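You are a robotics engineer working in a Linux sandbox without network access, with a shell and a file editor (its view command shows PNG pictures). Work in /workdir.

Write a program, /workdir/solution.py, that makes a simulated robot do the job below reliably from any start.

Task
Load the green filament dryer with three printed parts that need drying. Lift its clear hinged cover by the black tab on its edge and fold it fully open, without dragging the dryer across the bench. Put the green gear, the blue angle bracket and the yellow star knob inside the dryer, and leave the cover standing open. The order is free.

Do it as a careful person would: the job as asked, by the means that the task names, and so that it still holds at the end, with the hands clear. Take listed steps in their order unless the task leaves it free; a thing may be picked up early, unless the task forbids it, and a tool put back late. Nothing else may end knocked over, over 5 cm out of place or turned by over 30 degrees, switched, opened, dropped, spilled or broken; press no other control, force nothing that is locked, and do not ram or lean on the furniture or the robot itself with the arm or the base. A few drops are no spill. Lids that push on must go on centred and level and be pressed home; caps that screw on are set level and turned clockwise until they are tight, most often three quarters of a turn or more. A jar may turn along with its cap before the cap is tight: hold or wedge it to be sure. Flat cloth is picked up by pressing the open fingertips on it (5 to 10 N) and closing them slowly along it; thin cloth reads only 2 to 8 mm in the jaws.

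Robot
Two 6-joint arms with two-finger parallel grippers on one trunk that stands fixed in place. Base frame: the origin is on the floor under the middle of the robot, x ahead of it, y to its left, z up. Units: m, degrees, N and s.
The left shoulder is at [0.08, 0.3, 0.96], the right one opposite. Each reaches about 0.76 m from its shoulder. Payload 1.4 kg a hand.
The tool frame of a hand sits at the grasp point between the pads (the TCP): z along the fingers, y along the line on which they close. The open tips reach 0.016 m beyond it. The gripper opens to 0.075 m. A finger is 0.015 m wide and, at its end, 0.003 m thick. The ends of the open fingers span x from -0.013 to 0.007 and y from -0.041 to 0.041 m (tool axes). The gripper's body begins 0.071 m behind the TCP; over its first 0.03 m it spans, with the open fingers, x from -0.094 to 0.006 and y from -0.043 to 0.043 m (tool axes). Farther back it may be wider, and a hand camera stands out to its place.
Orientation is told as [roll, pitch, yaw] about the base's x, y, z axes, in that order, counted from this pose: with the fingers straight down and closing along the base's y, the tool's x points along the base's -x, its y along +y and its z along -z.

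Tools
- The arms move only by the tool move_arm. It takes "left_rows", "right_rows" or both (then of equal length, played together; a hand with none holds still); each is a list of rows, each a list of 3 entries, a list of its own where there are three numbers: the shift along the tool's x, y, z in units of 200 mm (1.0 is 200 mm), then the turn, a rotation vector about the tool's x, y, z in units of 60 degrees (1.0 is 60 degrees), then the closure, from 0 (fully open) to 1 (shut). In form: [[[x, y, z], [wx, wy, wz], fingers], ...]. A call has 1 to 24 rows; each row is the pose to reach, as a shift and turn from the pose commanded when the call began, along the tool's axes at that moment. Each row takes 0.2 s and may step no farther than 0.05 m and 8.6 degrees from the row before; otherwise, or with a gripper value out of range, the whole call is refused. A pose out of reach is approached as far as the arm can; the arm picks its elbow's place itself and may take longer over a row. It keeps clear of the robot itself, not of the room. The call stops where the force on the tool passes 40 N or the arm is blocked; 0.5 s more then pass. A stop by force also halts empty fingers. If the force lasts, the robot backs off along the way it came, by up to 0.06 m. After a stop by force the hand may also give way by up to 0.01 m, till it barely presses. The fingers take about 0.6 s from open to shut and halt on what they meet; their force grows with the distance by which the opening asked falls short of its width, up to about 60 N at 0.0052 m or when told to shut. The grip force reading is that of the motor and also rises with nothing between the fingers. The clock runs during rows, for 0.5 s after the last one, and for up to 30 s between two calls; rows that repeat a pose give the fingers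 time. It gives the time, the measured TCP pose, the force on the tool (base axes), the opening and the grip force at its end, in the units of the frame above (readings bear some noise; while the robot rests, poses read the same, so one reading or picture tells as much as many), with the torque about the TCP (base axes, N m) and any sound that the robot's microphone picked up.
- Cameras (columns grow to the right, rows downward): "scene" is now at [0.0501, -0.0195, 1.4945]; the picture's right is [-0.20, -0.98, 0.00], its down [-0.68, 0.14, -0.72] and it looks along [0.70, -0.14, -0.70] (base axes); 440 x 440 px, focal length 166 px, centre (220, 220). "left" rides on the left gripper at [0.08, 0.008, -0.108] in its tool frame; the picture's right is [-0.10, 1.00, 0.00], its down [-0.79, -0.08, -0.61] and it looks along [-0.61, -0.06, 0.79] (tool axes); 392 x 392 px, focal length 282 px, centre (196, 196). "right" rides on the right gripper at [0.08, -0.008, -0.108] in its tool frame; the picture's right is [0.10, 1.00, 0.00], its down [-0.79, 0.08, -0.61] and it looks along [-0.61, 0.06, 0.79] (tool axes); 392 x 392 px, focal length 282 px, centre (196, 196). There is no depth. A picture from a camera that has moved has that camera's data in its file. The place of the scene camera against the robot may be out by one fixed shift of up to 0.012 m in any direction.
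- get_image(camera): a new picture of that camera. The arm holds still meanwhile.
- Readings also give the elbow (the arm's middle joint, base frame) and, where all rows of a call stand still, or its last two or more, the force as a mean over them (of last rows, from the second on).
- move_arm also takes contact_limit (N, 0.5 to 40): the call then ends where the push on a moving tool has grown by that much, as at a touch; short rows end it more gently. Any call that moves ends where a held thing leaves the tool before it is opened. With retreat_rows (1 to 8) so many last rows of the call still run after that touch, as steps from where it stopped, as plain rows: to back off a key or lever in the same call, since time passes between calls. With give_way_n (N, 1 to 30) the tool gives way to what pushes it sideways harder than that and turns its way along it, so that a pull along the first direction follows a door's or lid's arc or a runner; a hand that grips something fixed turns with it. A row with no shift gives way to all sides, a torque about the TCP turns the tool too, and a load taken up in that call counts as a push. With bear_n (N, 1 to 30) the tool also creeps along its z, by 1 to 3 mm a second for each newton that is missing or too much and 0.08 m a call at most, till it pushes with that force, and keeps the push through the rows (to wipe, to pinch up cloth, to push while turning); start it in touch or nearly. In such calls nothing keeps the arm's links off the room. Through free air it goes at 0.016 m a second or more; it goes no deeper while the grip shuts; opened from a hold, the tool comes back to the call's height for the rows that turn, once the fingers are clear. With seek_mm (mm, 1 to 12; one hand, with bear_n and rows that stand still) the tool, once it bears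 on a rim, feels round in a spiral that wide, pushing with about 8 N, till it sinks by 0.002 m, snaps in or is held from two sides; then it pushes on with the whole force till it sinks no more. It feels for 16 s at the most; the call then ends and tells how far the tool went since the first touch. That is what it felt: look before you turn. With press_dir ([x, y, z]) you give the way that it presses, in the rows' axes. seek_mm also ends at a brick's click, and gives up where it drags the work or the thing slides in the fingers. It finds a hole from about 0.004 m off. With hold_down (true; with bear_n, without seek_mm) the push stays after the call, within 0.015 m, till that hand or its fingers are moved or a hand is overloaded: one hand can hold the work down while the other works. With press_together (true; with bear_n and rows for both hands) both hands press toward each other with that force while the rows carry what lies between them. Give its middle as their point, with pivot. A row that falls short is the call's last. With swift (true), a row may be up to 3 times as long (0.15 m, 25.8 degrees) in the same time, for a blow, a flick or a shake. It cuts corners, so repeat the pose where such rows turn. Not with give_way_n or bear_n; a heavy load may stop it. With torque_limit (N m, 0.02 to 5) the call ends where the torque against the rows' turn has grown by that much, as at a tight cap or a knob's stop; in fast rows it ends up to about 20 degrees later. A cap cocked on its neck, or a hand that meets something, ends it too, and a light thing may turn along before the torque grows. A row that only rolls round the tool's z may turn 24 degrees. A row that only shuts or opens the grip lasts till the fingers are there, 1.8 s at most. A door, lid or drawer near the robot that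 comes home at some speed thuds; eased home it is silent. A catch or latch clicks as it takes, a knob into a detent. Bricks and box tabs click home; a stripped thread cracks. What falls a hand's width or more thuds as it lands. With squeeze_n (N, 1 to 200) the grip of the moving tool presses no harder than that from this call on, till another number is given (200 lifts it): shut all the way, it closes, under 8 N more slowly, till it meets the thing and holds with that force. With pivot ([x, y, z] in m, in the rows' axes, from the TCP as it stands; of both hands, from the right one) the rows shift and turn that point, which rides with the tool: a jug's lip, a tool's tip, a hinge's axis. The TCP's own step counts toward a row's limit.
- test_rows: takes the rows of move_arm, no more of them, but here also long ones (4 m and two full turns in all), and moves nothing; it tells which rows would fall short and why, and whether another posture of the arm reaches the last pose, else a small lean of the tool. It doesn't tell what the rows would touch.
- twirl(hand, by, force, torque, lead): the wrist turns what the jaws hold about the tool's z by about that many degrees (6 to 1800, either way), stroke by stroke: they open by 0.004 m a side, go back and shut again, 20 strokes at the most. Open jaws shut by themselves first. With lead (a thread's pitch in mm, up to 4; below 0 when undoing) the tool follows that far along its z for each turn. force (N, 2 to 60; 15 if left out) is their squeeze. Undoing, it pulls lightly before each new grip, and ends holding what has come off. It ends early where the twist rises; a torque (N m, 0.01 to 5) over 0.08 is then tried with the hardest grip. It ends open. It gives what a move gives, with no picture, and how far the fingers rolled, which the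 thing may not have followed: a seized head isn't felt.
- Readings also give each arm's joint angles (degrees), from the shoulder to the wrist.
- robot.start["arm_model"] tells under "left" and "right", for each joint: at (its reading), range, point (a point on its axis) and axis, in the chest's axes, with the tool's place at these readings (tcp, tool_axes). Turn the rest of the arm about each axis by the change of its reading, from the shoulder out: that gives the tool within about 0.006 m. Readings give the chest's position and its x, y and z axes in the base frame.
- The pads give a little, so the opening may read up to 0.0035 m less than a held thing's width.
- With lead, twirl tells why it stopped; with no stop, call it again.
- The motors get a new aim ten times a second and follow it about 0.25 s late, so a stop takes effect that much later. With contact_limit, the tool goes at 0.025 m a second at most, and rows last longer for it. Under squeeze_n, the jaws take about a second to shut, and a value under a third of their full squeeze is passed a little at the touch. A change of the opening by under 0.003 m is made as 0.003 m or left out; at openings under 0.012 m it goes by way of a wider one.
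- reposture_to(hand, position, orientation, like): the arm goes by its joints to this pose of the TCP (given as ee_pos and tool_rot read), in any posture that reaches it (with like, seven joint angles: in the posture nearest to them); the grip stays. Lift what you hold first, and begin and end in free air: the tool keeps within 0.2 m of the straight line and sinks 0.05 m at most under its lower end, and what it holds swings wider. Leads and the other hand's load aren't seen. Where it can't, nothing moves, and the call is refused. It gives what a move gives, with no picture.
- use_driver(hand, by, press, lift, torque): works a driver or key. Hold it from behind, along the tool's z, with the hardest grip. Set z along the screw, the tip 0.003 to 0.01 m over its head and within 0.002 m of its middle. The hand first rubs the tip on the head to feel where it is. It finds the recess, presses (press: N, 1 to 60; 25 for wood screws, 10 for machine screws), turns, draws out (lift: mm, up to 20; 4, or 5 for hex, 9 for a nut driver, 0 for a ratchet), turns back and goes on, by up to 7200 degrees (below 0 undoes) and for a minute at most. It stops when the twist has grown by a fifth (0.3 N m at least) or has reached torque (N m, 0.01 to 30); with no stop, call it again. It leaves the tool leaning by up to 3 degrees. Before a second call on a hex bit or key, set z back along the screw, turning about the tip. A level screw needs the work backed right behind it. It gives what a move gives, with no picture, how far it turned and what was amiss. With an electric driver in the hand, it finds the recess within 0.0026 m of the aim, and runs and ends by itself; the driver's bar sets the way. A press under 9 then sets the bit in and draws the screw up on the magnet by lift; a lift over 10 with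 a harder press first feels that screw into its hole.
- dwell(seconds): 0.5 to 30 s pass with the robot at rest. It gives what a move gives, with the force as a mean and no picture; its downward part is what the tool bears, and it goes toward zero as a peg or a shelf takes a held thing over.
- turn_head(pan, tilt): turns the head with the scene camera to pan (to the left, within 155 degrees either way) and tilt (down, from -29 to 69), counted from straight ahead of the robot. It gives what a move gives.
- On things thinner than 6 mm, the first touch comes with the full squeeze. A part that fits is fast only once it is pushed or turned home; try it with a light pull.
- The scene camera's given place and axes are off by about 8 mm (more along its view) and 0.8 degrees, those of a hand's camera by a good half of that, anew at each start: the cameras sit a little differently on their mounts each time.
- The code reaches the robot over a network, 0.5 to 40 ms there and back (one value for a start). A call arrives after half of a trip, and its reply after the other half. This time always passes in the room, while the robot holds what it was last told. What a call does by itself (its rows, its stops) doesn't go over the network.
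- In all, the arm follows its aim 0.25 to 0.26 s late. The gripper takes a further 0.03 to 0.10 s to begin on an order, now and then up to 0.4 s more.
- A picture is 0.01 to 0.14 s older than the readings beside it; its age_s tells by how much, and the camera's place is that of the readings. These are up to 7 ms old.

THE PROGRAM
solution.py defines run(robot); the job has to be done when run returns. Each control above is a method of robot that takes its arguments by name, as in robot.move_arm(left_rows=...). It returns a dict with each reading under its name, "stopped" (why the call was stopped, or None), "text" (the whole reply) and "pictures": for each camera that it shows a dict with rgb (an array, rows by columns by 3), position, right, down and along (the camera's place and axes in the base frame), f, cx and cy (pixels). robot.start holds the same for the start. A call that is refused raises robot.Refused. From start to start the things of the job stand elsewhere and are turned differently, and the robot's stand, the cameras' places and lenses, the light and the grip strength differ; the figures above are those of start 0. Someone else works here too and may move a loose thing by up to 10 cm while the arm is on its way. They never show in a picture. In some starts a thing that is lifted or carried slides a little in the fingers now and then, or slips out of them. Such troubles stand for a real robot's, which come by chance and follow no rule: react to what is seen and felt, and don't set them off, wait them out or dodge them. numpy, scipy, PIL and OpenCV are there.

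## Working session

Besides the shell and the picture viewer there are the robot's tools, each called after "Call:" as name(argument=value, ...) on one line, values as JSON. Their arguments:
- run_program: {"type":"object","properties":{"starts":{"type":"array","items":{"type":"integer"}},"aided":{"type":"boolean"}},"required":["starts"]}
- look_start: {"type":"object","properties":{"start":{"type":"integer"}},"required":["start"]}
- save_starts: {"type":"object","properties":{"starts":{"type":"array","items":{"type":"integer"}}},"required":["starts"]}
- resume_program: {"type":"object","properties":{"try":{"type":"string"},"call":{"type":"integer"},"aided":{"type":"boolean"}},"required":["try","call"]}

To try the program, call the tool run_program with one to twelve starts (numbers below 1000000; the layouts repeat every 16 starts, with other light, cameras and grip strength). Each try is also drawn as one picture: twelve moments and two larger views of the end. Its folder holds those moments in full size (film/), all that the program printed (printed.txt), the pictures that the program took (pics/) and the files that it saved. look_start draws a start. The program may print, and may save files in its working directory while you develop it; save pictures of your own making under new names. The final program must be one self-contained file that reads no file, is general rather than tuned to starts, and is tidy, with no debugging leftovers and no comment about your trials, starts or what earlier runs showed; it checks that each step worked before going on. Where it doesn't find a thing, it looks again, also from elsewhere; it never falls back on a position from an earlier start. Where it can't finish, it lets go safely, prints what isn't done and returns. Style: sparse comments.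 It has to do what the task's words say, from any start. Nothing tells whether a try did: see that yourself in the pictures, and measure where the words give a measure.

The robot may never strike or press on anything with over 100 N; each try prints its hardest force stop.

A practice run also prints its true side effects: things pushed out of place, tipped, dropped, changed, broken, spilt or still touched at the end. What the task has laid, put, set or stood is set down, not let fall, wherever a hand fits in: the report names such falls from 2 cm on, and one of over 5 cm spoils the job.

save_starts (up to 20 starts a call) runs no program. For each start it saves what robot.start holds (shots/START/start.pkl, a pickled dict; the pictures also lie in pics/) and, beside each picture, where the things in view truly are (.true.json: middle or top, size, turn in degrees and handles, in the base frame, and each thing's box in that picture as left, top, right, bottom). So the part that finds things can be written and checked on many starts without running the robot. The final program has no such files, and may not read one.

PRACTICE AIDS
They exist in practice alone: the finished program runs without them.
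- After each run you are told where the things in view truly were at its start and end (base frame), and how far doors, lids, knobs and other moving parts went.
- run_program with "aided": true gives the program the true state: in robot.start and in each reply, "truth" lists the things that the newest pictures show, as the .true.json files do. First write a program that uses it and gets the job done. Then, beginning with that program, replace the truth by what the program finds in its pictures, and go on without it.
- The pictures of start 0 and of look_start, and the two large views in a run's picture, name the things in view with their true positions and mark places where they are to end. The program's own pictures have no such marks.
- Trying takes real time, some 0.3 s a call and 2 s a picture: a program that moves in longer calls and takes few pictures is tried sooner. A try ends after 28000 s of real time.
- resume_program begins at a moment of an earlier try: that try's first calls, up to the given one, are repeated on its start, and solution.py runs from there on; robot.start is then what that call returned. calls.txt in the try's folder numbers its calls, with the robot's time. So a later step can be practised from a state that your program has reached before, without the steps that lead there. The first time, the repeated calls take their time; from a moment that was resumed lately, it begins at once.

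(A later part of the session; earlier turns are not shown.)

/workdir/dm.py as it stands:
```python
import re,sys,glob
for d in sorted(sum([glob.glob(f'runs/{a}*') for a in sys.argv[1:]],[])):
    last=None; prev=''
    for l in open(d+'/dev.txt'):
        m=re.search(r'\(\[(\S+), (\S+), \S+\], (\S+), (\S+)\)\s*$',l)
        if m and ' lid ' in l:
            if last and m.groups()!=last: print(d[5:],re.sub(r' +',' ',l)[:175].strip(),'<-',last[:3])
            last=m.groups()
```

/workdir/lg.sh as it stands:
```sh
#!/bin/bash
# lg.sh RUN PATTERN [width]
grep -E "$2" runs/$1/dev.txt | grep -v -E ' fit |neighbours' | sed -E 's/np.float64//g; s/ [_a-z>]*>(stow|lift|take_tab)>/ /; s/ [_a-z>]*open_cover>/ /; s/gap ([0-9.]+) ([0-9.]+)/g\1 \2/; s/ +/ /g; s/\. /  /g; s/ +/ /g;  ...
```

Call:
run_program(starts=[16,17,18,19,20,21,22,23,24,25,26,27], aided=true)

```text
start 16: the program ran to its end; ended at 183 s after 105 calls; force stops 0; side effects: none; picture: runs/028_start16/film.png
truly, at the start (base frame, m): filament dryer lid middle [0.57, 0.0, 0.955], turned to -0.0 degrees (shut 0.0, open 98.0); plastic gear middle [0.36, -0.196, 0.858], turned 153.0 degrees; filament dryer well top [0.575, 0.0, 0.88], turned -90.0 degrees; plastic bracket middle [0.495, 0.16, 0.868], turned 10.0 degrees; yellow knob middle [0.559, 0.177, 0.867], turned -5.0 degrees; filament dryer middle [0.553, 0.0, 0.885], turned -90.0 degrees; plywood blank middle [0.404, -0.31, 0.853], turned -91.0 degrees; plywood blank middle [0.404, -0.422, 0.853], turned -87.0 degrees; filament spool middle [0.469, 0.405, 0.882], turned 157.0 degrees; filament dryer heat dial middle [0.391, -0.084, 0.878], turned to 0.0 degrees (shut 0.0, open 120.0); plywood blank middle [0.404,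 -0.534, 0.853], turned -93.0 degrees; laser engraver lid middle [0.707, -0.41, 0.987], turned to 0.0 degrees (shut 0.0, open 88.0)
truly, at the end (base frame, m): filament dryer lid middle [0.759, 0.0, 1.051], turned to 98.0 degrees (shut 0.0, open 98.0); plastic gear middle [0.519, -0.069, 0.888], turned 136.0 degrees; filament dryer well top [0.575, 0.0, 0.88], turned -90.0 degrees; plastic bracket middle [0.518, -0.001, 0.898], turned -33.0 degrees; yellow knob middle [0.518, 0.061, 0.897], turned -16.0 degrees; filament dryer middle [0.553, 0.0, 0.885], turned -90.0 degrees; plywood blank middle [0.404, -0.534, 0.853], turned -93.0 degrees; plywood blank middle [0.404, -0.422, 0.853], turned -87.0 degrees; laser engraver stop key middle [0.481, -0.52, 0.905], slid to -0.0 (shut 0.0, open 0.002); laser engraver start key middle [0.481, -0.47, 0.905], slid to -0.0 (shut 0.0, open 0.002); filament spool middle [0.469, 0.405, 0.882], turned 157.0 degrees; plywood blank middle [0.404, -0.31, 0.853], turned -91.0 degrees
truly, parts that move: filament dryer lid turns from 0 (shut) to 98 (open) degrees: -0 at the start, -0 to 98 on the way, 98 at the end; filament dryer heat dial turns from 0 (shut) to 120 (open) degrees: 0 at the start, 0 to 0 on the way, 0 at the end; laser engraver lid turns from 0 (shut) to 88 (open) degrees: 0 at the start, 0 to 0 on the way, 0 at the end; laser engraver switch turns from -7 (shut) to 7 (open) degrees: -7 at the start, -7 to -7 on the way, -7 at the end; filament dryer switch turns from -7 (shut) to 7 (open) degrees: -7 at the start, -7 to -7 on the way, -7 at the end; laser engraver start key slides from 0 (shut) to 2 (open) mm: -0 at the start, -0 to -0 on the way, -0 at the end; laser engraver stop key slides from 0 (shut) to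 2 (open) mm: -0 at the start, -0 to -0 on the way, -0 at the end; filament printer bed slides from -85 (shut) to 15 (open) mm: 0 at the start, 0 to 0 on the way, 0 at the end
calls 105 pics 27 clock 182.8

start 17: the program ran to its end; ended at 192 s after 111 calls; force stops 0; side effects: none; picture: runs/028_start17/film.png
truly, at the start (base frame, m): filament dryer lid middle [0.57, 0.05, 0.955], turned to -0.0 degrees (shut 0.0, open 98.0); plastic gear middle [0.455, -0.146, 0.858], turned -150.0 degrees; plastic bracket middle [0.497, 0.227, 0.868], turned 94.0 degrees; yellow knob middle [0.596, 0.216, 0.867], turned 33.0 degrees; filament dryer middle [0.553, 0.05, 0.885], turned -90.0 degrees; plywood blank middle [0.404, -0.26, 0.853], turned -91.0 degrees; plywood blank middle [0.404, -0.372, 0.853], turned -87.0 degrees; filament spool middle [0.469, 0.455, 0.882], turned 157.0 degrees; plywood blank middle [0.404, -0.484, 0.853], turned -93.0 degrees; laser engraver start key middle [0.481, -0.42, 0.905], slid to -0.0 (shut 0.0, open 0.002); filament dryer heat dial middle [0.391, -0.034, 0.878], turned to 0.0 degrees (shut 0.0, open 120.0); laser engraver lid middle [0.707, -0.36, 0.987], turned to 0.0 degrees (shut 0.0, open 88.0); filament printer bed middle [0.679, 0.63, 0.928], slid to 0.0 (shut -0.085, open 0.015)
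truly, at the end (base frame, m): filament dryer lid middle [0.759, 0.05, 1.051], turned to 98.0 degrees (shut 0.0, open 98.0); plastic gear middle [0.517, -0.013, 0.888], turned -129.0 degrees; filament dryer well top [0.575, 0.05, 0.88], turned -90.0 degrees; plastic bracket middle [0.52, 0.113, 0.898], turned 159.0 degrees; yellow knob middle [0.514, 0.052, 0.897], turned 25.0 degrees; filament dryer middle [0.553, 0.05, 0.885], turned -90.0 degrees; plywood blank middle [0.404, -0.484, 0.853], turned -93.0 degrees; filament spool middle [0.469, 0.455, 0.882], turned 157.0 degrees; plywood blank middle [0.404, -0.372, 0.853], turned -87.0 degrees; laser engraver stop key middle [0.481, -0.47, 0.905], slid to -0.0 (shut 0.0, open 0.002); laser engraver start key middle [0.481, -0.42, 0.905], slid to -0.0 (shut 0.0, open 0.002); plywood blank middle [0.404, -0.26, 0.853], turned -91.0 degrees
truly, parts that move: filament dryer lid turns from 0 (shut) to 98 (open) degrees: -0 at the start, -0 to 98 on the way, 98 at the end; laser engraver start key slides from 0 (shut) to 2 (open) mm: -0 at the start, -0 to -0 on the way, -0 at the end; filament dryer heat dial turns from 0 (shut) to 120 (open) degrees: 0 at the start, 0 to 0 on the way, 0 at the end; laser engraver lid turns from 0 (shut) to 88 (open) degrees: 0 at the start, 0 to 0 on the way, 0 at the end; filament printer bed slides from -85 (shut) to 15 (open) mm: 0 at the start, 0 to 0 on the way, 0 at the end; laser engraver switch turns from -7 (shut) to 7 (open) degrees: -7 at the start, -7 to -7 on the way, -7 at the end; filament dryer switch turns from -7 (shut) to 7 (open) degrees: -7 at the start, -7 to -7 on the way, -7 at the end; laser engraver stop key slides from 0 (shut) to 2 (open) mm: -0 at the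 start, -0 to -0 on the way, -0 at the end
calls 111 pics 27 clock 192.0

start 18: the program ran to its end; ended at 199 s after 113 calls; force stops 0; side effects: none; picture: runs/028_start18/film.png
truly, at the start (base frame, m): filament dryer lid middle [0.568, -0.023, 0.955], turned to -0.0 degrees (shut 0.0, open 98.0); plastic gear middle [0.418, -0.224, 0.858], turned -13.0 degrees; filament dryer well top [0.573, -0.023, 0.88], turned -88.0 degrees; plastic bracket middle [0.461, 0.177, 0.868], turned -95.0 degrees; yellow knob middle [0.523, 0.217, 0.867], turned 154.0 degrees; filament dryer middle [0.551, -0.023, 0.885], turned -88.0 degrees; plywood blank middle [0.404, -0.31, 0.853], turned -91.0 degrees; plywood blank middle [0.404, -0.422, 0.853], turned -87.0 degrees; laser engraver switch middle [0.478, -0.23, 0.905], turned to -7.0 degrees (shut -7.0, open 7.0); filament spool middle [0.469, 0.405, 0.882], turned 157.0 degrees; filament dryer heat dial middle [0.391, -0.112, 0.878], turned to 0.0 degrees (shut 0.0, open 120.0); plywood blank middle [0.404, -0.534, 0.853], turned -93.0 degrees; filament dryer switch middle [0.39, 0.062, 0.882], turned to -7.0 degrees (shut -7.0, open 7.0); laser engraver lid middle [0.707, -0.41, 0.987], turned to 0.0 degrees (shut 0.0, open 88.0)
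truly, at the end (base frame, m): filament dryer lid middle [0.756, -0.017, 1.051], turned to 98.0 degrees (shut 0.0, open 98.0); plastic gear middle [0.519, -0.09, 0.888], turned -25.0 degrees; filament dryer well top [0.573, -0.023, 0.88], turned -88.0 degrees; plastic bracket middle [0.513, 0.033, 0.898], turned -30.0 degrees; yellow knob middle [0.533, -0.028, 0.897], turned 31.0 degrees; filament dryer middle [0.551, -0.023, 0.885], turned -88.0 degrees; plywood blank middle [0.404, -0.534, 0.853], turned -93.0 degrees; plywood blank middle [0.404, -0.422, 0.853], turned -87.0 degrees; laser engraver stop key middle [0.481, -0.52, 0.905], slid to -0.0 (shut 0.0, open 0.002); filament spool middle [0.469, 0.405, 0.882], turned 157.0 degrees; laser engraver start key middle [0.481, -0.47, 0.905], slid to -0.0 (shut 0.0, open 0.002); plywood blank middle [0.404, -0.31, 0.853], turned -91.0 degrees; laser engraver switch middle [0.478, -0.23, 0.905], turned to -7.0 degrees (shut -7.0, open 7.0)
truly, parts that move: filament dryer lid turns from 0 (shut) to 98 (open) degrees: -0 at the start, -0 to 98 on the way, 98 at the end; laser engraver switch turns from -7 (shut) to 7 (open) degrees: -7 at the start, -7 to -7 on the way, -7 at the end; filament dryer heat dial turns from 0 (shut) to 120 (open) degrees: 0 at the start, 0 to 0 on the way, 0 at the end; filament dryer switch turns from -7 (shut) to 7 (open) degrees: -7 at the start, -7 to -7 on the way, -7 at the end; laser engraver lid turns from 0 (shut) to 88 (open) degrees: 0 at the start, 0 to 0 on the way, 0 at the end; laser engraver start key slides from 0 (shut) to 2 (open) mm: -0 at the start, -0 to -0 on the way, -0 at the end; laser engraver stop key slides from 0 (shut) to 2 (open) mm: -0 at the start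, -0 to -0 on the way, -0 at the end; fume filter switch turns from -7 (shut) to 7 (open) degrees: -7 at the start, -7 to -7 on the way, -7 at the end
calls 113 pics 28 clock 198.8

start 19: the program ran to its end; ended at 187 s after 112 calls; force stops 0; side effects: none; picture: runs/028_start19/film.png
truly, at the start (base frame, m): filament dryer lid middle [0.57, -0.05, 0.955], turned to -0.0 degrees (shut 0.0, open 98.0); plastic gear middle [0.431, -0.27, 0.858], turned 26.0 degrees; plastic bracket middle [0.443, 0.12, 0.868], turned -137.0 degrees; yellow knob middle [0.565, 0.122, 0.867], turned -138.0 degrees; filament dryer middle [0.553, -0.05, 0.885], turned -90.0 degrees; plywood blank middle [0.404, -0.36, 0.853], turned -91.0 degrees; filament spool middle [0.469, 0.355, 0.882], turned 157.0 degrees; filament dryer heat dial middle [0.391, -0.134, 0.878], turned to 0.0 degrees (shut 0.0, open 120.0); plywood blank middle [0.404, -0.472, 0.853], turned -87.0 degrees; filament dryer switch middle [0.394, 0.04, 0.882], turned to -7.0 degrees (shut -7.0, open 7.0); plywood blank middle [0.404, -0.584, 0.853], turned -93.0 degrees; filament printer bed middle [0.679, 0.53, 0.928], slid to 0.0 (shut -0.085, open 0.015); laser engraver lid middle [0.707, -0.46, 0.987], turned to 0.0 degrees (shut 0.0, open 88.0)
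truly, at the end (base frame, m): filament dryer lid middle [0.759, -0.05, 1.051], turned to 98.0 degrees (shut 0.0, open 98.0); plastic gear middle [0.524, -0.114, 0.888], turned 23.0 degrees; filament dryer well top [0.575, -0.05, 0.88], turned -90.0 degrees; plastic bracket middle [0.528, 0.01, 0.898], turned -143.0 degrees; yellow knob middle [0.514, -0.057, 0.897], turned -133.0 degrees; filament dryer middle [0.553, -0.05, 0.885], turned -90.0 degrees; plywood blank middle [0.404, -0.472, 0.853], turned -87.0 degrees; plywood blank middle [0.404, -0.584, 0.853], turned -93.0 degrees; laser engraver start key middle [0.481, -0.52, 0.905], slid to -0.0 (shut 0.0, open 0.002); laser engraver stop key middle [0.481, -0.57, 0.905], slid to -0.0 (shut 0.0, open 0.002); plywood blank middle [0.404, -0.36, 0.853], turned -91.0 degrees; filament spool middle [0.469, 0.355, 0.882], turned 157.0 degrees; laser engraver switch middle [0.478, -0.28, 0.905], turned to -7.0 degrees (shut -7.0, open 7.0); filament printer switch middle [0.573, 0.665, 0.874], turned to -7.0 degrees (shut -7.0, open 7.0)
truly, parts that move: filament dryer lid turns from 0 (shut) to 98 (open) degrees: -0 at the start, -0 to 98 on the way, 98 at the end; filament dryer heat dial turns from 0 (shut) to 120 (open) degrees: 0 at the start, 0 to 0 on the way, 0 at the end; filament dryer switch turns from -7 (shut) to 7 (open) degrees: -7 at the start, -7 to -7 on the way, -7 at the end; filament printer bed slides from -85 (shut) to 15 (open) mm: 0 at the start, 0 to 0 on the way, 0 at the end; laser engraver lid turns from 0 (shut) to 88 (open) degrees: 0 at the start, 0 to 0 on the way, 0 at the end; laser engraver switch turns from -7 (shut) to 7 (open) degrees: -7 at the start, -7 to -7 on the way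, -7 at the end; laser engraver start key slides from 0 (shut) to 2 (open) mm: -0 at the start, -0 to -0 on the way, -0 at the end; laser engraver stop key slides from 0 (shut) to 2 (open) mm: -0 at the start, -0 to -0 on the way, -0 at the end
calls 112 pics 27 clock 187.1

start 20: the program ran to its end; ended at 186 s after 106 calls; force stops 0; side effects: none; picture: runs/028_start20/film.png
truly, at the start (base frame, m): filament dryer lid middle [0.52, -0.05, 0.955], turned to -0.0 degrees (shut 0.0, open 98.0); plastic gear middle [0.38, -0.25, 0.858], turned -172.0 degrees; filament dryer well top [0.525, -0.05, 0.88], turned -90.0 degrees; plastic bracket middle [0.332, 0.12, 0.868], turned -2.0 degrees; yellow knob middle [0.542, 0.178, 0.867], turned -144.0 degrees; filament dryer middle [0.503, -0.05, 0.885], turned -90.0 degrees; plywood blank middle [0.354, -0.36, 0.853], turned -91.0 degrees; laser engraver switch middle [0.428, -0.28, 0.905], turned to -7.0 degrees (shut -7.0, open 7.0); filament dryer heat dial middle [0.341, -0.134, 0.878], turned to 0.0 degrees (shut 0.0, open 120.0); filament spool middle [0.419, 0.355, 0.882], turned 157.0 degrees; plywood blank middle [0.354, -0.472, 0.853], turned -87.0 degrees; filament dryer switch middle [0.344, 0.04, 0.882], turned to -7.0 degrees (shut -7.0, open 7.0); laser engraver start key middle [0.431, -0.52, 0.905], slid to -0.0 (shut 0.0, open 0.002); plywood blank middle [0.354, -0.584, 0.853], turned -93.0 degrees; filament dryer cord middle [0.699, -0.046, 0.881]; filament dryer plug middle [0.77, -0.05, 0.871], turned -90.0 degrees
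truly, at the end (base frame, m): filament dryer lid middle [0.709, -0.05, 1.051], turned to 98.0 degrees (shut 0.0, open 98.0); plastic gear middle [0.47, -0.11, 0.888], turned 178.0 degrees; filament dryer well top [0.525, -0.05, 0.88], turned -90.0 degrees; plastic bracket middle [0.467, 0.011, 0.898], turned -60.0 degrees; yellow knob middle [0.465, -0.05, 0.897], turned 165.0 degrees; filament dryer middle [0.503, -0.05, 0.885], turned -90.0 degrees; plywood blank middle [0.354, -0.472, 0.853], turned -87.0 degrees; plywood blank middle [0.354, -0.584, 0.853], turned -93.0 degrees; laser engraver start key middle [0.431, -0.52, 0.905], slid to -0.0 (shut 0.0, open 0.002); laser engraver stop key middle [0.431, -0.57, 0.905], slid to -0.0 (shut 0.0, open 0.002); plywood blank middle [0.354, -0.36, 0.853], turned -91.0 degrees; filament spool middle [0.419, 0.355, 0.882], turned 157.0 degrees; laser engraver switch middle [0.428, -0.28, 0.905], turned to -7.0 degrees (shut -7.0, open 7.0); filament dryer heat dial middle [0.341, -0.134, 0.878], turned to 0.0 degrees (shut 0.0, open 120.0)
truly, parts that move: filament dryer lid turns from 0 (shut) to 98 (open) degrees: -0 at the start, -0 to 98 on the way, 98 at the end; laser engraver switch turns from -7 (shut) to 7 (open) degrees: -7 at the start, -7 to -7 on the way, -7 at the end; filament dryer heat dial turns from 0 (shut) to 120 (open) degrees: 0 at the start, 0 to 0 on the way, 0 at the end; filament dryer switch turns from -7 (shut) to 7 (open) degrees: -7 at the start, -7 to -7 on the way, -7 at the end; laser engraver start key slides from 0 (shut) to 2 (open) mm: -0 at the start, -0 to -0 on the way, -0 at the end; laser engraver lid turns from 0 (shut) to 88 (open) degrees: 0 at the start, 0 to 0 on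 the way, 0 at the end; filament printer bed slides from -85 (shut) to 15 (open) mm: 0 at the start, 0 to 0 on the way, 0 at the end; filament printer print head slides from -90 (shut) to 90 (open) mm: 0 at the start, 0 to 0 on the way, 0 at the end
calls 106 pics 27 clock 186.2

start 21: the program ran to its end; ended at 193 s after 114 calls; force stops 0; side effects: none; picture: runs/028_start21/film.png
truly, at the start (base frame, m): filament dryer lid middle [0.555, -0.016, 0.955], turned to -0.0 degrees (shut 0.0, open 98.0); plastic gear middle [0.447, -0.203, 0.858], turned -132.0 degrees; filament dryer well top [0.56, -0.016, 0.88], turned -93.0 degrees; plastic bracket middle [0.405, 0.154, 0.868], turned 9.0 degrees; yellow knob middle [0.574, 0.189, 0.867], turned -166.0 degrees; filament dryer middle [0.538, -0.015, 0.885], turned -93.0 degrees; plywood blank middle [0.404, -0.31, 0.853], turned -91.0 degrees; plywood blank middle [0.404, -0.422, 0.853], turned -87.0 degrees; laser engraver switch middle [0.478, -0.23, 0.905], turned to -7.0 degrees (shut -7.0, open 7.0); filament spool middle [0.469, 0.405, 0.882], turned 157.0 degrees; filament dryer heat dial middle [0.372, -0.09, 0.878], turned to 0.0 degrees (shut 0.0, open 120.0); filament dryer switch middle [0.384, 0.084, 0.882], turned to -7.0 degrees (shut -7.0, open 7.0); plywood blank middle [0.404, -0.534, 0.853], turned -93.0 degrees; laser engraver lid middle [0.707, -0.41, 0.987], turned to 0.0 degrees (shut 0.0, open 88.0)
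truly, at the end (base frame, m): filament dryer lid middle [0.743, -0.025, 1.051], turned to 98.0 degrees (shut 0.0, open 98.0); plastic gear middle [0.504, -0.079, 0.888], turned -133.0 degrees; filament dryer well top [0.56, -0.016, 0.88], turned -93.0 degrees; plastic bracket middle [0.501, -0.016, 0.898], turned -10.0 degrees; yellow knob middle [0.502, 0.049, 0.897], turned 177.0 degrees; filament dryer middle [0.538, -0.015, 0.885], turned -93.0 degrees; plywood blank middle [0.404, -0.534, 0.853], turned -93.0 degrees; plywood blank middle [0.404, -0.422, 0.853], turned -87.0 degrees; laser engraver stop key middle [0.481, -0.52, 0.905], slid to -0.0 (shut 0.0, open 0.002); laser engraver start key middle [0.481, -0.47, 0.905], slid to -0.0 (shut 0.0, open 0.002); filament spool middle [0.469, 0.405, 0.882], turned 157.0 degrees; plywood blank middle [0.404, -0.31, 0.853], turned -91.0 degrees; laser engraver switch middle [0.478, -0.23, 0.905], turned to -7.0 degrees (shut -7.0, open 7.0)
truly, parts that move: filament dryer lid turns from 0 (shut) to 98 (open) degrees: -0 at the start, -0 to 98 on the way, 98 at the end; laser engraver switch turns from -7 (shut) to 7 (open) degrees: -7 at the start, -7 to -7 on the way, -7 at the end; filament dryer heat dial turns from 0 (shut) to 120 (open) degrees: 0 at the start, 0 to 0 on the way, 0 at the end; filament dryer switch turns from -7 (shut) to 7 (open) degrees: -7 at the start, -7 to -7 on the way, -7 at the end; laser engraver lid turns from 0 (shut) to 88 (open) degrees: 0 at the start, 0 to 0 on the way, 0 at the end; filament printer start key slides from 0 (shut) to 2 (open) mm: -0 at the start, -0 to -0 on the way, -0 at the end; laser engraver start key slides from 0 (shut) to 2 (open) mm: -0 at the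 start, -0 to -0 on the way, -0 at the end; laser engraver stop key slides from 0 (shut) to 2 (open) mm: -0 at the start, -0 to -0 on the way, -0 at the end
calls 114 pics 27 clock 192.8

start 22: the program ran to its end; ended at 184 s after 105 calls; force stops 0; side effects: none; picture: runs/028_start22/film.png
truly, at the start (base frame, m): filament dryer lid middle [0.556, 0.001, 0.955], turned to -0.0 degrees (shut 0.0, open 98.0); plastic gear middle [0.434, -0.219, 0.858], turned 23.0 degrees; filament dryer well top [0.561, 0.001, 0.88], turned -88.0 degrees; plastic bracket middle [0.415, 0.219, 0.868], turned 157.0 degrees; yellow knob middle [0.586, 0.17, 0.867], turned -88.0 degrees; filament dryer middle [0.539, 0.001, 0.885], turned -88.0 degrees; plywood blank middle [0.454, -0.31, 0.853], turned -91.0 degrees; plywood blank middle [0.454, -0.422, 0.853], turned -87.0 degrees; laser engraver switch middle [0.528, -0.23, 0.905], turned to -7.0 degrees (shut -7.0, open 7.0); filament dryer heat dial middle [0.379, -0.088, 0.878], turned to 0.0 degrees (shut 0.0, open 120.0); filament dryer switch middle [0.378, 0.086, 0.882], turned to -7.0 degrees (shut -7.0, open 7.0); filament spool middle [0.519, 0.405, 0.882], turned 157.0 degrees; plywood blank middle [0.454, -0.534, 0.853], turned -93.0 degrees; laser engraver lid middle [0.757, -0.41, 0.987], turned to 0.0 degrees (shut 0.0, open 88.0)
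truly, at the end (base frame, m): filament dryer lid middle [0.744, 0.007, 1.051], turned to 98.0 degrees (shut 0.0, open 98.0); plastic gear middle [0.505, -0.063, 0.888], turned 14.0 degrees; filament dryer well top [0.561, 0.002, 0.88], turned -88.0 degrees; plastic bracket middle [0.504, 0.063, 0.898], turned 152.0 degrees; yellow knob middle [0.501, -0.002, 0.897], turned -97.0 degrees; filament dryer middle [0.539, 0.001, 0.885], turned -88.0 degrees; plywood blank middle [0.454, -0.534, 0.853], turned -93.0 degrees; plywood blank middle [0.454, -0.422, 0.853], turned -87.0 degrees; laser engraver stop key middle [0.531, -0.52, 0.905], slid to -0.0 (shut 0.0, open 0.002); laser engraver start key middle [0.531, -0.47, 0.905], slid to -0.0 (shut 0.0, open 0.002); plywood blank middle [0.454, -0.31, 0.853], turned -91.0 degrees; filament spool middle [0.519, 0.405, 0.882], turned 157.0 degrees; laser engraver switch middle [0.528, -0.23, 0.905], turned to -7.0 degrees (shut -7.0, open 7.0)
truly, parts that move: filament dryer lid turns from 0 (shut) to 98 (open) degrees: -0 at the start, -0 to 98 on the way, 98 at the end; laser engraver switch turns from -7 (shut) to 7 (open) degrees: -7 at the start, -7 to -7 on the way, -7 at the end; filament dryer heat dial turns from 0 (shut) to 120 (open) degrees: 0 at the start, 0 to 0 on the way, 0 at the end; filament dryer switch turns from -7 (shut) to 7 (open) degrees: -7 at the start, -7 to -7 on the way, -7 at the end; laser engraver lid turns from 0 (shut) to 88 (open) degrees: 0 at the start, 0 to 0 on the way, 0 at the end; laser engraver start key slides from 0 (shut) to 2 (open) mm: -0 at the start, -0 to -0 on the way, -0 at the end; laser engraver stop key slides from 0 (shut) to 2 (open) mm: -0 at the start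, -0 to -0 on the way, -0 at the end; filament printer switch turns from -7 (shut) to 7 (open) degrees: -7 at the start, -7 to -7 on the way, -7 at the end
calls 105 pics 27 clock 184.5

start 23: the program ran to its end; ended at 190 s after 109 calls; force stops 0; side effects: none; picture: runs/028_start23/film.png
truly, at the start (base frame, m): filament dryer lid middle [0.581, -0.004, 0.955], turned to -0.0 degrees (shut 0.0, open 98.0); plastic gear middle [0.45, -0.223, 0.858], turned 92.0 degrees; yellow knob middle [0.607, 0.217, 0.867], turned 154.0 degrees; filament dryer middle [0.564, -0.002, 0.885], turned -97.0 degrees; plywood blank middle [0.404, -0.31, 0.853], turned -91.0 degrees; plywood blank middle [0.404, -0.422, 0.853], turned -87.0 degrees; laser engraver switch middle [0.478, -0.23, 0.905], turned to -7.0 degrees (shut -7.0, open 7.0); filament spool middle [0.469, 0.405, 0.882], turned 157.0 degrees; filament dryer switch middle [0.417, 0.106, 0.882], turned to -7.0 degrees (shut -7.0, open 7.0); filament dryer heat dial middle [0.393, -0.066, 0.878], turned to 0.0 degrees (shut 0.0, open 120.0); plywood blank middle [0.404, -0.534, 0.853], turned -93.0 degrees; filament printer stop key middle [0.576, 0.452, 0.88], slid to -0.0 (shut 0.0, open 0.002); laser engraver lid middle [0.707, -0.41, 0.987], turned to 0.0 degrees (shut 0.0, open 88.0)
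truly, at the end (base frame, m): filament dryer lid middle [0.768, -0.027, 1.051], turned to 98.0 degrees (shut 0.0, open 98.0); plastic gear middle [0.524, -0.057, 0.888], turned 137.0 degrees; filament dryer well top [0.586, -0.005, 0.88], turned -97.0 degrees; plastic bracket middle [0.539, 0.066, 0.898], turned 154.0 degrees; yellow knob middle [0.528, 0.002, 0.897], turned 130.0 degrees; filament dryer middle [0.564, -0.002, 0.885], turned -97.0 degrees; plywood blank middle [0.404, -0.534, 0.853], turned -93.0 degrees; plywood blank middle [0.404, -0.422, 0.853], turned -87.0 degrees; laser engraver stop key middle [0.481, -0.52, 0.905], slid to -0.0 (shut 0.0, open 0.002); laser engraver start key middle [0.481, -0.47, 0.905], slid to -0.0 (shut 0.0, open 0.002); filament spool middle [0.469, 0.405, 0.882], turned 157.0 degrees; plywood blank middle [0.404, -0.31, 0.853], turned -91.0 degrees; filament printer stop key middle [0.576, 0.452, 0.88], slid to -0.0 (shut 0.0, open 0.002); laser engraver switch middle [0.478, -0.23, 0.905], turned to -7.0 degrees (shut -7.0, open 7.0)
truly, parts that move: filament dryer lid turns from 0 (shut) to 98 (open) degrees: -0 at the start, -0 to 98 on the way, 98 at the end; laser engraver switch turns from -7 (shut) to 7 (open) degrees: -7 at the start, -7 to -7 on the way, -7 at the end; filament dryer switch turns from -7 (shut) to 7 (open) degrees: -7 at the start, -7 to -7 on the way, -7 at the end; filament dryer heat dial turns from 0 (shut) to 120 (open) degrees: 0 at the start, 0 to 0 on the way, 0 at the end; filament printer stop key slides from 0 (shut) to 2 (open) mm: -0 at the start, -0 to -0 on the way, -0 at the end; laser engraver lid turns from 0 (shut) to 88 (open) degrees: 0 at the start, 0 to 0 on the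 way, 0 at the end; laser engraver start key slides from 0 (shut) to 2 (open) mm: -0 at the start, -0 to -0 on the way, -0 at the end; laser engraver stop key slides from 0 (shut) to 2 (open) mm: -0 at the start, -0 to -0 on the way, -0 at the end
calls 109 pics 27 clock 190.0

start 24: the program ran to its end; ended at 186 s after 111 calls; force stops 0; side effects: none; picture: runs/028_start24/film.png
truly, at the start (base frame, m): filament dryer lid middle [0.57, 0.0, 0.955], turned to -0.0 degrees (shut 0.0, open 98.0); plastic gear middle [0.452, -0.207, 0.858], turned 10.0 degrees; filament dryer well top [0.575, 0.0, 0.88], turned -90.0 degrees; plastic bracket middle [0.371, 0.19, 0.868], turned 156.0 degrees; yellow knob middle [0.604, 0.176, 0.867], turned -48.0 degrees; filament dryer middle [0.553, 0.0, 0.885], turned -90.0 degrees; plywood blank middle [0.404, -0.31, 0.853], turned -91.0 degrees; plywood blank middle [0.404, -0.422, 0.853], turned -87.0 degrees; filament spool middle [0.469, 0.405, 0.882], turned 157.0 degrees; laser engraver switch middle [0.478, -0.23, 0.905], turned to -7.0 degrees (shut -7.0, open 7.0); filament dryer switch middle [0.394, 0.09, 0.882], turned to -7.0 degrees (shut -7.0, open 7.0); filament dryer heat dial middle [0.391, -0.084, 0.878], turned to 0.0 degrees (shut 0.0, open 120.0); plywood blank middle [0.404, -0.534, 0.853], turned -93.0 degrees; laser engraver lid middle [0.707, -0.41, 0.987], turned to 0.0 degrees (shut 0.0, open 88.0)
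truly, at the end (base frame, m): filament dryer lid middle [0.759, 0.0, 1.051], turned to 98.0 degrees (shut 0.0, open 98.0); plastic gear middle [0.518, -0.065, 0.888], turned 7.0 degrees; filament dryer well top [0.575, 0.0, 0.88], turned -90.0 degrees; plastic bracket middle [0.512, 0.059, 0.898], turned 152.0 degrees; yellow knob middle [0.512, -0.006, 0.897], turned -94.0 degrees; filament dryer middle [0.553, 0.0, 0.885], turned -90.0 degrees; plywood blank middle [0.404, -0.534, 0.853], turned -93.0 degrees; plywood blank middle [0.404, -0.422, 0.853], turned -87.0 degrees; filament spool middle [0.469, 0.405, 0.882], turned 157.0 degrees; laser engraver stop key middle [0.481, -0.52, 0.905], slid to -0.0 (shut 0.0, open 0.002); laser engraver start key middle [0.481, -0.47, 0.905], slid to -0.0 (shut 0.0, open 0.002); plywood blank middle [0.404, -0.31, 0.853], turned -91.0 degrees; laser engraver switch middle [0.478, -0.23, 0.905], turned to -7.0 degrees (shut -7.0, open 7.0); filament printer switch middle [0.573, 0.715, 0.874], turned to -7.0 degrees (shut -7.0, open 7.0)
truly, parts that move: filament dryer lid turns from 0 (shut) to 98 (open) degrees: -0 at the start, -0 to 98 on the way, 98 at the end; laser engraver switch turns from -7 (shut) to 7 (open) degrees: -7 at the start, -7 to -7 on the way, -7 at the end; filament dryer switch turns from -7 (shut) to 7 (open) degrees: -7 at the start, -7 to -7 on the way, -7 at the end; filament dryer heat dial turns from 0 (shut) to 120 (open) degrees: 0 at the start, 0 to 0 on the way, 0 at the end; laser engraver lid turns from 0 (shut) to 88 (open) degrees: 0 at the start, 0 to 0 on the way, 0 at the end; laser engraver start key slides from 0 (shut) to 2 (open) mm: -0 at the start, -0 to -0 on the way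, -0 at the end; laser engraver stop key slides from 0 (shut) to 2 (open) mm: -0 at the start, -0 to -0 on the way, -0 at the end; filament printer switch turns from -7 (shut) to 7 (open) degrees: -7 at the start, -7 to -7 on the way, -7 at the end
calls 111 pics 27 clock 186.0

start 25: the program ran to its end; ended at 187 s after 104 calls; force stops 0; side effects: none; picture: runs/028_start25/film.png
truly, at the start (base frame, m): filament dryer lid middle [0.57, 0.05, 0.955], turned to -0.0 degrees (shut 0.0, open 98.0); plastic gear middle [0.366, -0.137, 0.858], turned -89.0 degrees; filament dryer well top [0.575, 0.05, 0.88], turned -90.0 degrees; plastic bracket middle [0.432, 0.279, 0.868], turned -22.0 degrees; yellow knob middle [0.417, 0.217, 0.867], turned 128.0 degrees; filament dryer middle [0.553, 0.05, 0.885], turned -90.0 degrees; plywood blank middle [0.404, -0.26, 0.853], turned -91.0 degrees; plywood blank middle [0.404, -0.372, 0.853], turned -87.0 degrees; filament dryer switch middle [0.394, 0.14, 0.882], turned to -7.0 degrees (shut -7.0, open 7.0); filament spool middle [0.469, 0.455, 0.882], turned 157.0 degrees; plywood blank middle [0.404, -0.484, 0.853], turned -93.0 degrees; laser engraver switch middle [0.478, -0.18, 0.905], turned to -7.0 degrees (shut -7.0, open 7.0); filament dryer heat dial middle [0.391, -0.034, 0.878], turned to 0.0 degrees (shut 0.0, open 120.0); laser engraver lid middle [0.707, -0.36, 0.987], turned to 0.0 degrees (shut 0.0, open 88.0); filament printer bed middle [0.679, 0.63, 0.928], slid to 0.0 (shut -0.085, open 0.015)
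truly, at the end (base frame, m): filament dryer lid middle [0.759, 0.05, 1.051], turned to 98.0 degrees (shut 0.0, open 98.0); plastic gear middle [0.517, -0.012, 0.888], turned -110.0 degrees; filament dryer well top [0.575, 0.05, 0.88], turned -90.0 degrees; plastic bracket middle [0.515, 0.107, 0.898], turned -46.0 degrees; yellow knob middle [0.53, 0.05, 0.897], turned 100.0 degrees; filament dryer middle [0.553, 0.05, 0.885], turned -90.0 degrees; plywood blank middle [0.404, -0.484, 0.853], turned -93.0 degrees; filament spool middle [0.469, 0.455, 0.882], turned 157.0 degrees; laser engraver stop key middle [0.481, -0.47, 0.905], slid to -0.0 (shut 0.0, open 0.002); plywood blank middle [0.404, -0.372, 0.853], turned -87.0 degrees; laser engraver start key middle [0.481, -0.42, 0.905], slid to -0.0 (shut 0.0, open 0.002); plywood blank middle [0.404, -0.26, 0.853], turned -91.0 degrees
truly, parts that move: filament dryer lid turns from 0 (shut) to 98 (open) degrees: -0 at the start, -0 to 98 on the way, 98 at the end; filament dryer switch turns from -7 (shut) to 7 (open) degrees: -7 at the start, -7 to -7 on the way, -7 at the end; laser engraver switch turns from -7 (shut) to 7 (open) degrees: -7 at the start, -7 to -7 on the way, -7 at the end; filament dryer heat dial turns from 0 (shut) to 120 (open) degrees: 0 at the start, 0 to 0 on the way, 0 at the end; laser engraver lid turns from 0 (shut) to 88 (open) degrees: 0 at the start, 0 to 0 on the way, 0 at the end; filament printer bed slides from -85 (shut) to 15 (open) mm: 0 at the start, 0 to 0 on the way, 0 at the end; laser engraver start key slides from 0 (shut) to 2 (open) mm: -0 at the start, -0 to -0 on the way, -0 at the end; laser engraver stop key slides from 0 (shut) to 2 (open) mm: -0 at the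 start, -0 to -0 on the way, -0 at the end
calls 104 pics 27 clock 187.0

start 26: the program ran to its end; ended at 215 s after 116 calls; force stops 0; side effects: none; picture: runs/028_start26/film.png
truly, at the start (base frame, m): filament dryer lid middle [0.57, 0.0, 0.955], turned to -0.0 degrees (shut 0.0, open 98.0); plastic gear middle [0.42, -0.18, 0.858], turned -28.0 degrees; plastic bracket middle [0.354, 0.086, 0.868], turned -37.0 degrees; yellow knob middle [0.517, 0.213, 0.867], turned -119.0 degrees; filament dryer middle [0.553, 0.0, 0.885], turned -90.0 degrees; plywood blank middle [0.404, -0.31, 0.853], turned -91.0 degrees; plywood blank middle [0.404, -0.422, 0.853], turned -87.0 degrees; laser engraver switch middle [0.478, -0.23, 0.905], turned to -7.0 degrees (shut -7.0, open 7.0); filament spool middle [0.469, 0.405, 0.882], turned 157.0 degrees; filament dryer switch middle [0.394, 0.09, 0.882], turned to -7.0 degrees (shut -7.0, open 7.0); filament dryer heat dial middle [0.391, -0.084, 0.878], turned to 0.0 degrees (shut 0.0, open 120.0); laser engraver lid middle [0.707, -0.41, 0.987], turned to 0.0 degrees (shut 0.0, open 88.0)
truly, at the end (base frame, m): filament dryer lid middle [0.759, 0.0, 1.051], turned to 98.0 degrees (shut 0.0, open 98.0); plastic gear middle [0.522, -0.067, 0.888], turned -103.0 degrees; filament dryer well top [0.575, 0.0, 0.88], turned -90.0 degrees; plastic bracket middle [0.515, -0.002, 0.898], turned -32.0 degrees; yellow knob middle [0.52, 0.06, 0.897], turned -136.0 degrees; filament dryer middle [0.553, 0.0, 0.885], turned -90.0 degrees; plywood blank middle [0.404, -0.534, 0.853], turned -93.0 degrees; plywood blank middle [0.404, -0.422, 0.853], turned -87.0 degrees; laser engraver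 stop key middle [0.481, -0.52, 0.905], slid to -0.0 (shut 0.0, open 0.002); laser engraver start key middle [0.481, -0.47, 0.905], slid to -0.0 (shut 0.0, open 0.002); filament spool middle [0.469, 0.405, 0.882], turned 157.0 degrees; plywood blank middle [0.404, -0.31, 0.853], turned -91.0 degrees; laser engraver switch middle [0.478, -0.23, 0.905], turned to -7.0 degrees (shut -7.0, open 7.0)
truly, parts that move: filament dryer lid turns from 0 (shut) to 98 (open) degrees: -0 at the start, -0 to 98 on the way, 98 at the end; laser engraver switch turns from -7 (shut) to 7 (open) degrees: -7 at the start, -7 to -7 on the way, -7 at the end; filament dryer switch turns from -7 (shut) to 7 (open) degrees: -7 at the start, -7 to -7 on the way, -7 at the end; filament dryer heat dial turns from 0 (shut) to 120 (open) degrees: 0 at the start, 0 to 0 on the way, 0 at the end; laser engraver lid turns from 0 (shut) to 88 (open) degrees: 0 at the start, 0 to 0 on the way, 0 at the end; laser engraver start key slides from 0 (shut) to 2 (open) mm: -0 at the start, -0 to -0 on the way, -0 at the end; laser engraver stop key slides from 0 (shut) to 2 (open) mm: -0 at the start, -0 to -0 on the way, -0 at the end; filament printer bed slides from -85 (shut) to 15 (open) mm: 0 at the start, 0 to 0 on the way, 0 at the end
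calls 116 pics 30 clock 215.3

start 27: the program ran to its end; ended at 189 s after 104 calls; force stops 0; side effects: none; picture: runs/028_start27/film.png
truly, at the start (base frame, m): filament dryer lid middle [0.57, -0.05, 0.955], turned to -0.0 degrees (shut 0.0, open 98.0); plastic gear middle [0.355, -0.25, 0.858], turned -81.0 degrees; filament dryer well top [0.575, -0.05, 0.88], turned -90.0 degrees; plastic bracket middle [0.358, 0.162, 0.868], turned 112.0 degrees; yellow knob middle [0.481, 0.113, 0.867], turned 57.0 degrees; filament dryer middle [0.553, -0.05, 0.885], turned -90.0 degrees; plywood blank middle [0.404, -0.36, 0.853], turned -91.0 degrees; filament spool middle [0.469, 0.355, 0.882], turned 157.0 degrees; filament dryer heat dial middle [0.391, -0.134, 0.878], turned to 0.0 degrees (shut 0.0, open 120.0); plywood blank middle [0.404, -0.472, 0.853], turned -87.0 degrees; plywood blank middle [0.404, -0.584, 0.853], turned -93.0 degrees; filament printer bed middle [0.679, 0.53, 0.928], slid to 0.0 (shut -0.085, open 0.015); laser engraver lid middle [0.707, -0.46, 0.987], turned to 0.0 degrees (shut 0.0, open 88.0)
truly, at the end (base frame, m): filament dryer lid middle [0.759, -0.05, 1.051], turned to 98.0 degrees (shut 0.0, open 98.0); plastic gear middle [0.518, -0.116, 0.888], turned -94.0 degrees; filament dryer well top [0.575, -0.05, 0.88], turned -90.0 degrees; plastic bracket middle [0.516, 0.014, 0.898], turned 150.0 degrees; yellow knob middle [0.517, -0.051, 0.897], turned 68.0 degrees; filament dryer middle [0.553, -0.05, 0.885], turned -90.0 degrees; plywood blank middle [0.404, -0.472, 0.853], turned -87.0 degrees; plywood blank middle [0.404, -0.584, 0.853], turned -93.0 degrees; laser engraver start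 key middle [0.481, -0.52, 0.905], slid to -0.0 (shut 0.0, open 0.002); laser engraver stop key middle [0.481, -0.57, 0.905], slid to -0.0 (shut 0.0, open 0.002); plywood blank middle [0.404, -0.36, 0.853], turned -91.0 degrees; filament spool middle [0.469, 0.355, 0.882], turned 157.0 degrees; laser engraver switch middle [0.478, -0.28, 0.905], turned to -7.0 degrees (shut -7.0, open 7.0)
truly, parts that move: filament dryer lid turns from 0 (shut) to 98 (open) degrees: -0 at the start, -0 to 98 on the way, 98 at the end; filament dryer heat dial turns from 0 (shut) to 120 (open) degrees: 0 at the start, 0 to 0 on the way, 0 at the end; filament printer bed slides from -85 (shut) to 15 (open) mm: 0 at the start, 0 to 0 on the way, 0 at the end; laser engraver lid turns from 0 (shut) to 88 (open) degrees: 0 at the start, 0 to 0 on the way, 0 at the end; filament printer start key slides from 0 (shut) to 2 (open) mm: -0 at the start, -0 to -0 on the way, -0 at the end; laser engraver switch turns from -7 (shut) to 7 (open) degrees: -7 at the start, -7 to -7 on the way, -7 at the end; laser engraver start key slides from 0 (shut) to 2 (open) mm: -0 at the start, -0 to -0 on the way, -0 at the end; laser engraver stop key slides from 0 (shut) to 2 (open) mm: -0 at the start, -0 to -0 on the way, -0 at the end
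calls 104 pics 27 clock 189.4
```

```bash
cd /workdir && python3 st.py 028 | cut -c1-260; python3 dm.py 028; for d in runs/028*; do echo -n "${d:14} "; grep -E "swing_up" $d/dev.txt | tail -1 | grep -o "lid [0-9.]*" | tr '\n' ' '; grep -E "stays_short" $d/dev.txt | grep -o "lid [0-9.]*" | tr '\n' ' '; grep "set_down>shift" $d/dev.txt | sed -E 's/.* e \[(.*)\] F.*gap (\S+) .*/[\1] \2/' | tr -s ' ' | tr '\n' ' '; echo; done; ./lg.sh 028_start26 'recognise|FAILED| plan ' 150
```

```text
028_start16 F 20 lag [69, 74] sight [0.79, 0.61, 0.86, 0.86, 0.93] ov 0.98 cal [0.79, 0.81] fol 0.72 rec 0.77 ['0.0148', '0.0024', '0.0048'] [19 25 0][ 10 30 -12][-14 25 0] []
028_start17 F 18 lag [55, 72] sight [0.85, 0.74, 0.81, 0.88, 0.92] ov 0.97 cal [0.82, 0.87] fol 0.73 rec 0.9 ['0.015', '0.0025', '0.0047'] [-15 45 0][-86 20 0][-20 25 0] []
028_start18 F 22 lag [70, 85] sight [0.87, 0.68, 0.85, 0.89, 0.92] ov 0.95 cal [0.87, 0.86] fol 0.75 rec 0.9 ['0.0147', '0.0024', '0.0053'] [12 40 0][-96 25 0][60 35 0] []
028_start19 F 22 lag [65, 88] sight [0.77, 0.71, 0.75, 0.84, 0.88] ov 0.97 cal [0.85, 0.88] fol 0.87 rec 0.9 ['0.0145', '0.0356', '0.0051'] [ 5 45 0][-49 35 -12][-18 35 0] []
028_start20 F 20 lag [55, 80] sight [0.85, 0.74, 0.84, 0.87, 0.91] ov 0.87 cal [0.84, 0.84] fol 0.82 rec 0.82 ['0.0146', '0.0024', '0.0051'] [ 8 45 0][-3 20 0][-14 30 0] []
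028_start21 F 24 lag [79, 86] sight [0.77, 0.7, 0.86, 0.85, 0.89] ov 0.98 cal [0.82, 0.88] fol 0.7 rec 0.84 ['0.0149', '0.0025', '0.0049'] [ 2 45 0][ 5 30 0][-12 25 0] []
028_start22 F 20 lag [64, 72] sight [0.85, 0.71, 0.83, 0.87, 0.89] ov 0.98 cal [0.77, 0.9] fol 0.72 rec 0.87 ['0.0149', '0.0024', '0.0048'] [12 25 0][-26 25 0][-26 25 0] []
028_start23 F 22 lag [79, 80] sight [0.78, 0.64, 0.81, 0.78, 0.92] ov 0.84 cal [0.81, 0.83] fol 0.83 rec 0.9 ['0.0147', '0.0024', '0.0051'] [11 50 0][ 3 25 -12][-8 30 0] []
028_start24 F 20 lag [66, 77] sight [0.81, 0.71, 0.87, 0.84, 0.88] ov 0.97 cal [0.85, 0.86] fol 0.79 rec 0.91 ['0.0147', '0.0025', '0.0048'] [ 2 50 0][-26 25 0][-10 30 0] []
028_start25 F 22 lag [73, 90] sight [0.88, 0.73, 0.83, 0.88, 0.93] ov 0.97 cal [0.88, 0.89] fol 0.78 rec 0.77 ['0.0146', '0.0024', '0.0048'] [28 25 0][-20 25 0][-25 30 0] []
028_start26 F 20 lag [67, 78] sight [0.83, 0.68, 0.86, 0.91, 0.95] ov 0.65 cal [0.82, 0.87] fol 0.8 rec 0.8 ['0.015', '0.0024', '0.005'] [77 30 0][-37 30 0][-10 25 0] []
028_start27 F 14 lag [44, 58] sight [0.77, 0.69, 0.8, 0.83, 0.86] ov 0.97 cal [0.88, 0.89] fol 0.82 rec 0.9 ['0.0145', '0.0023', '0.005'] [ 9 25 0][-69 30 0][-23 40 0] []
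16 lid 87.0 lid 98.0 lid 98.0 [-0. -1. -2.] 0.0148 [-1. 0. -4.] 0.0024 [-2. -1. -5.] 0.0048 
17 lid 92.3 lid 98.0 lid 98.0 [1. 0. 1.] 0.0147 [0. 0. 2.] 0.0025 [-3. 2. 3.] 0.0047 
18 lid 90.1 lid 98.0 lid 98.0 [1. 0. 8.] 0.0147 [-0. 1. -8.] 0.0024 [ 2. -0. 16.] 0.0049 
19 lid 93.1 lid 98.0 lid 98.0 [ 3. 3. 11.] 0.0146 [-2. -2. -6.] 0.0356 [ 0. -3. 12.] 0.0051 
20 lid 97.1 lid 98.0 [3. 1. 9.] 0.0146 [ 0. -1. 10.] 0.0024 [ 1. 1. -1.] 0.0051 
21 lid 89.8 lid 98.0 lid 98.0 [2. 1. 9.] 0.0149 [5. 3. 3.] 0.0024 [5. 2. 4.] 0.0049 
22 lid 88.9 lid 98.0 lid 98.0 [-1. -1. 5.] 0.0149 [-0. -1. 3.] 0.0024 [ 1. -1. 15.] 0.0048 
23 lid 82.4 lid 91.7 lid 98.0 [ 1. -1. -1.] 0.0147 [ 1. -1. 7.] 0.0024 [ 0. -1. 7.] 0.0051 
24 lid 86.9 lid 98.0 lid 98.0 [ 1. 1. 12.] 0.0147 [-1. 1. -5.] 0.0025 [ 0. 2. 10.] 0.0048 
25 lid 92.4 lid 98.0 lid 98.0 [ 1. -1. 12.] 0.0146 [-1. 0. -2.] 0.0024 [ 0. 3. -1.] 0.0048 
26 lid 83.5 lid 98.0 lid 98.0 [ 1. 0. 12.] 0.015 [-2. -2. -3.] 0.0024 [0. 1. 9.] 0.005 
27 lid 90.5 lid 98.0 lid 98.0 [-0. -0. 4.] 0.0145 [-1. 0. 3.] 0.0025 [-0. -0. -4.] 0.005 
 recognise 12 gear True [((0.92), 0, -6)] [ 0.4262 -0.1845 0.8499] ([0.42, -0.18, 0.858], -28.0, 0)
 plan gear right grip 0.016 [0 0 0.012] [77 30 0] place [ 0.107 -0.064 0.055] 0.9s
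 recognise 16 gear True [((0.89), 0, -5)] [ 0.5288 -0.0715 0.8801] ([0.522, -0.067, 0.888], -103.0, 0)
 recognise 17 bracket True [((0.93), 0, -127), ((0.93), 0, -127), ((0.93), 0, -127), ((0.91), 1, -37)] [0.3671 0.0847 0.85 ] ([0.354, 0.086, 0.868], -
 plan bracket left grip 0.004 [-0.016 -0.011 0.026] [-37 30 0] place [0.107 0.022 0.066] 1.9s
 recognise 21 bracket True [((0.95), 0, -123), ((0.94), 0, -119), ((0.8), 1, -33), ((0.8), 1, -32)] [ 0.5272 -0.0062 0.8803] ([0.515, -0.002, 0.898], 
 recognise 23 knob False [] ([0.517, 0.213, 0.867], -119.0, 0)
 recognise 24 knob True [((0.8), 0, 23), ((0.8), 0, 28), ((0.79), 0, 10), ((0.77), 0, 63)] [0.5262 0.2138 0.8501] ([0.517, 0.213, 0.867], -119.0, 0)
 recognise 25 knob True [((0.89), 0, 32), ((0.89), 0, 18), ((0.87), 0, 84), ((0.87), 0, 22)] [0.5312 0.2162 0.8501] ([0.517, 0.213, 0.867], -119.0, 0)
 plan knob left grip 0.006 [-0.001 0 0.028] [-10 25 0] place [0.107 0.066 0.068] 1.9s
 recognise 29 knob True [((0.94), 0, 75), ((0.92), 0, 11), ((0.92), 0, 5), ((0.9), 0, 64)] [0.5349 0.0568 0.8803] ([0.52, 0.06, 0.897], -136.0, 0)
```

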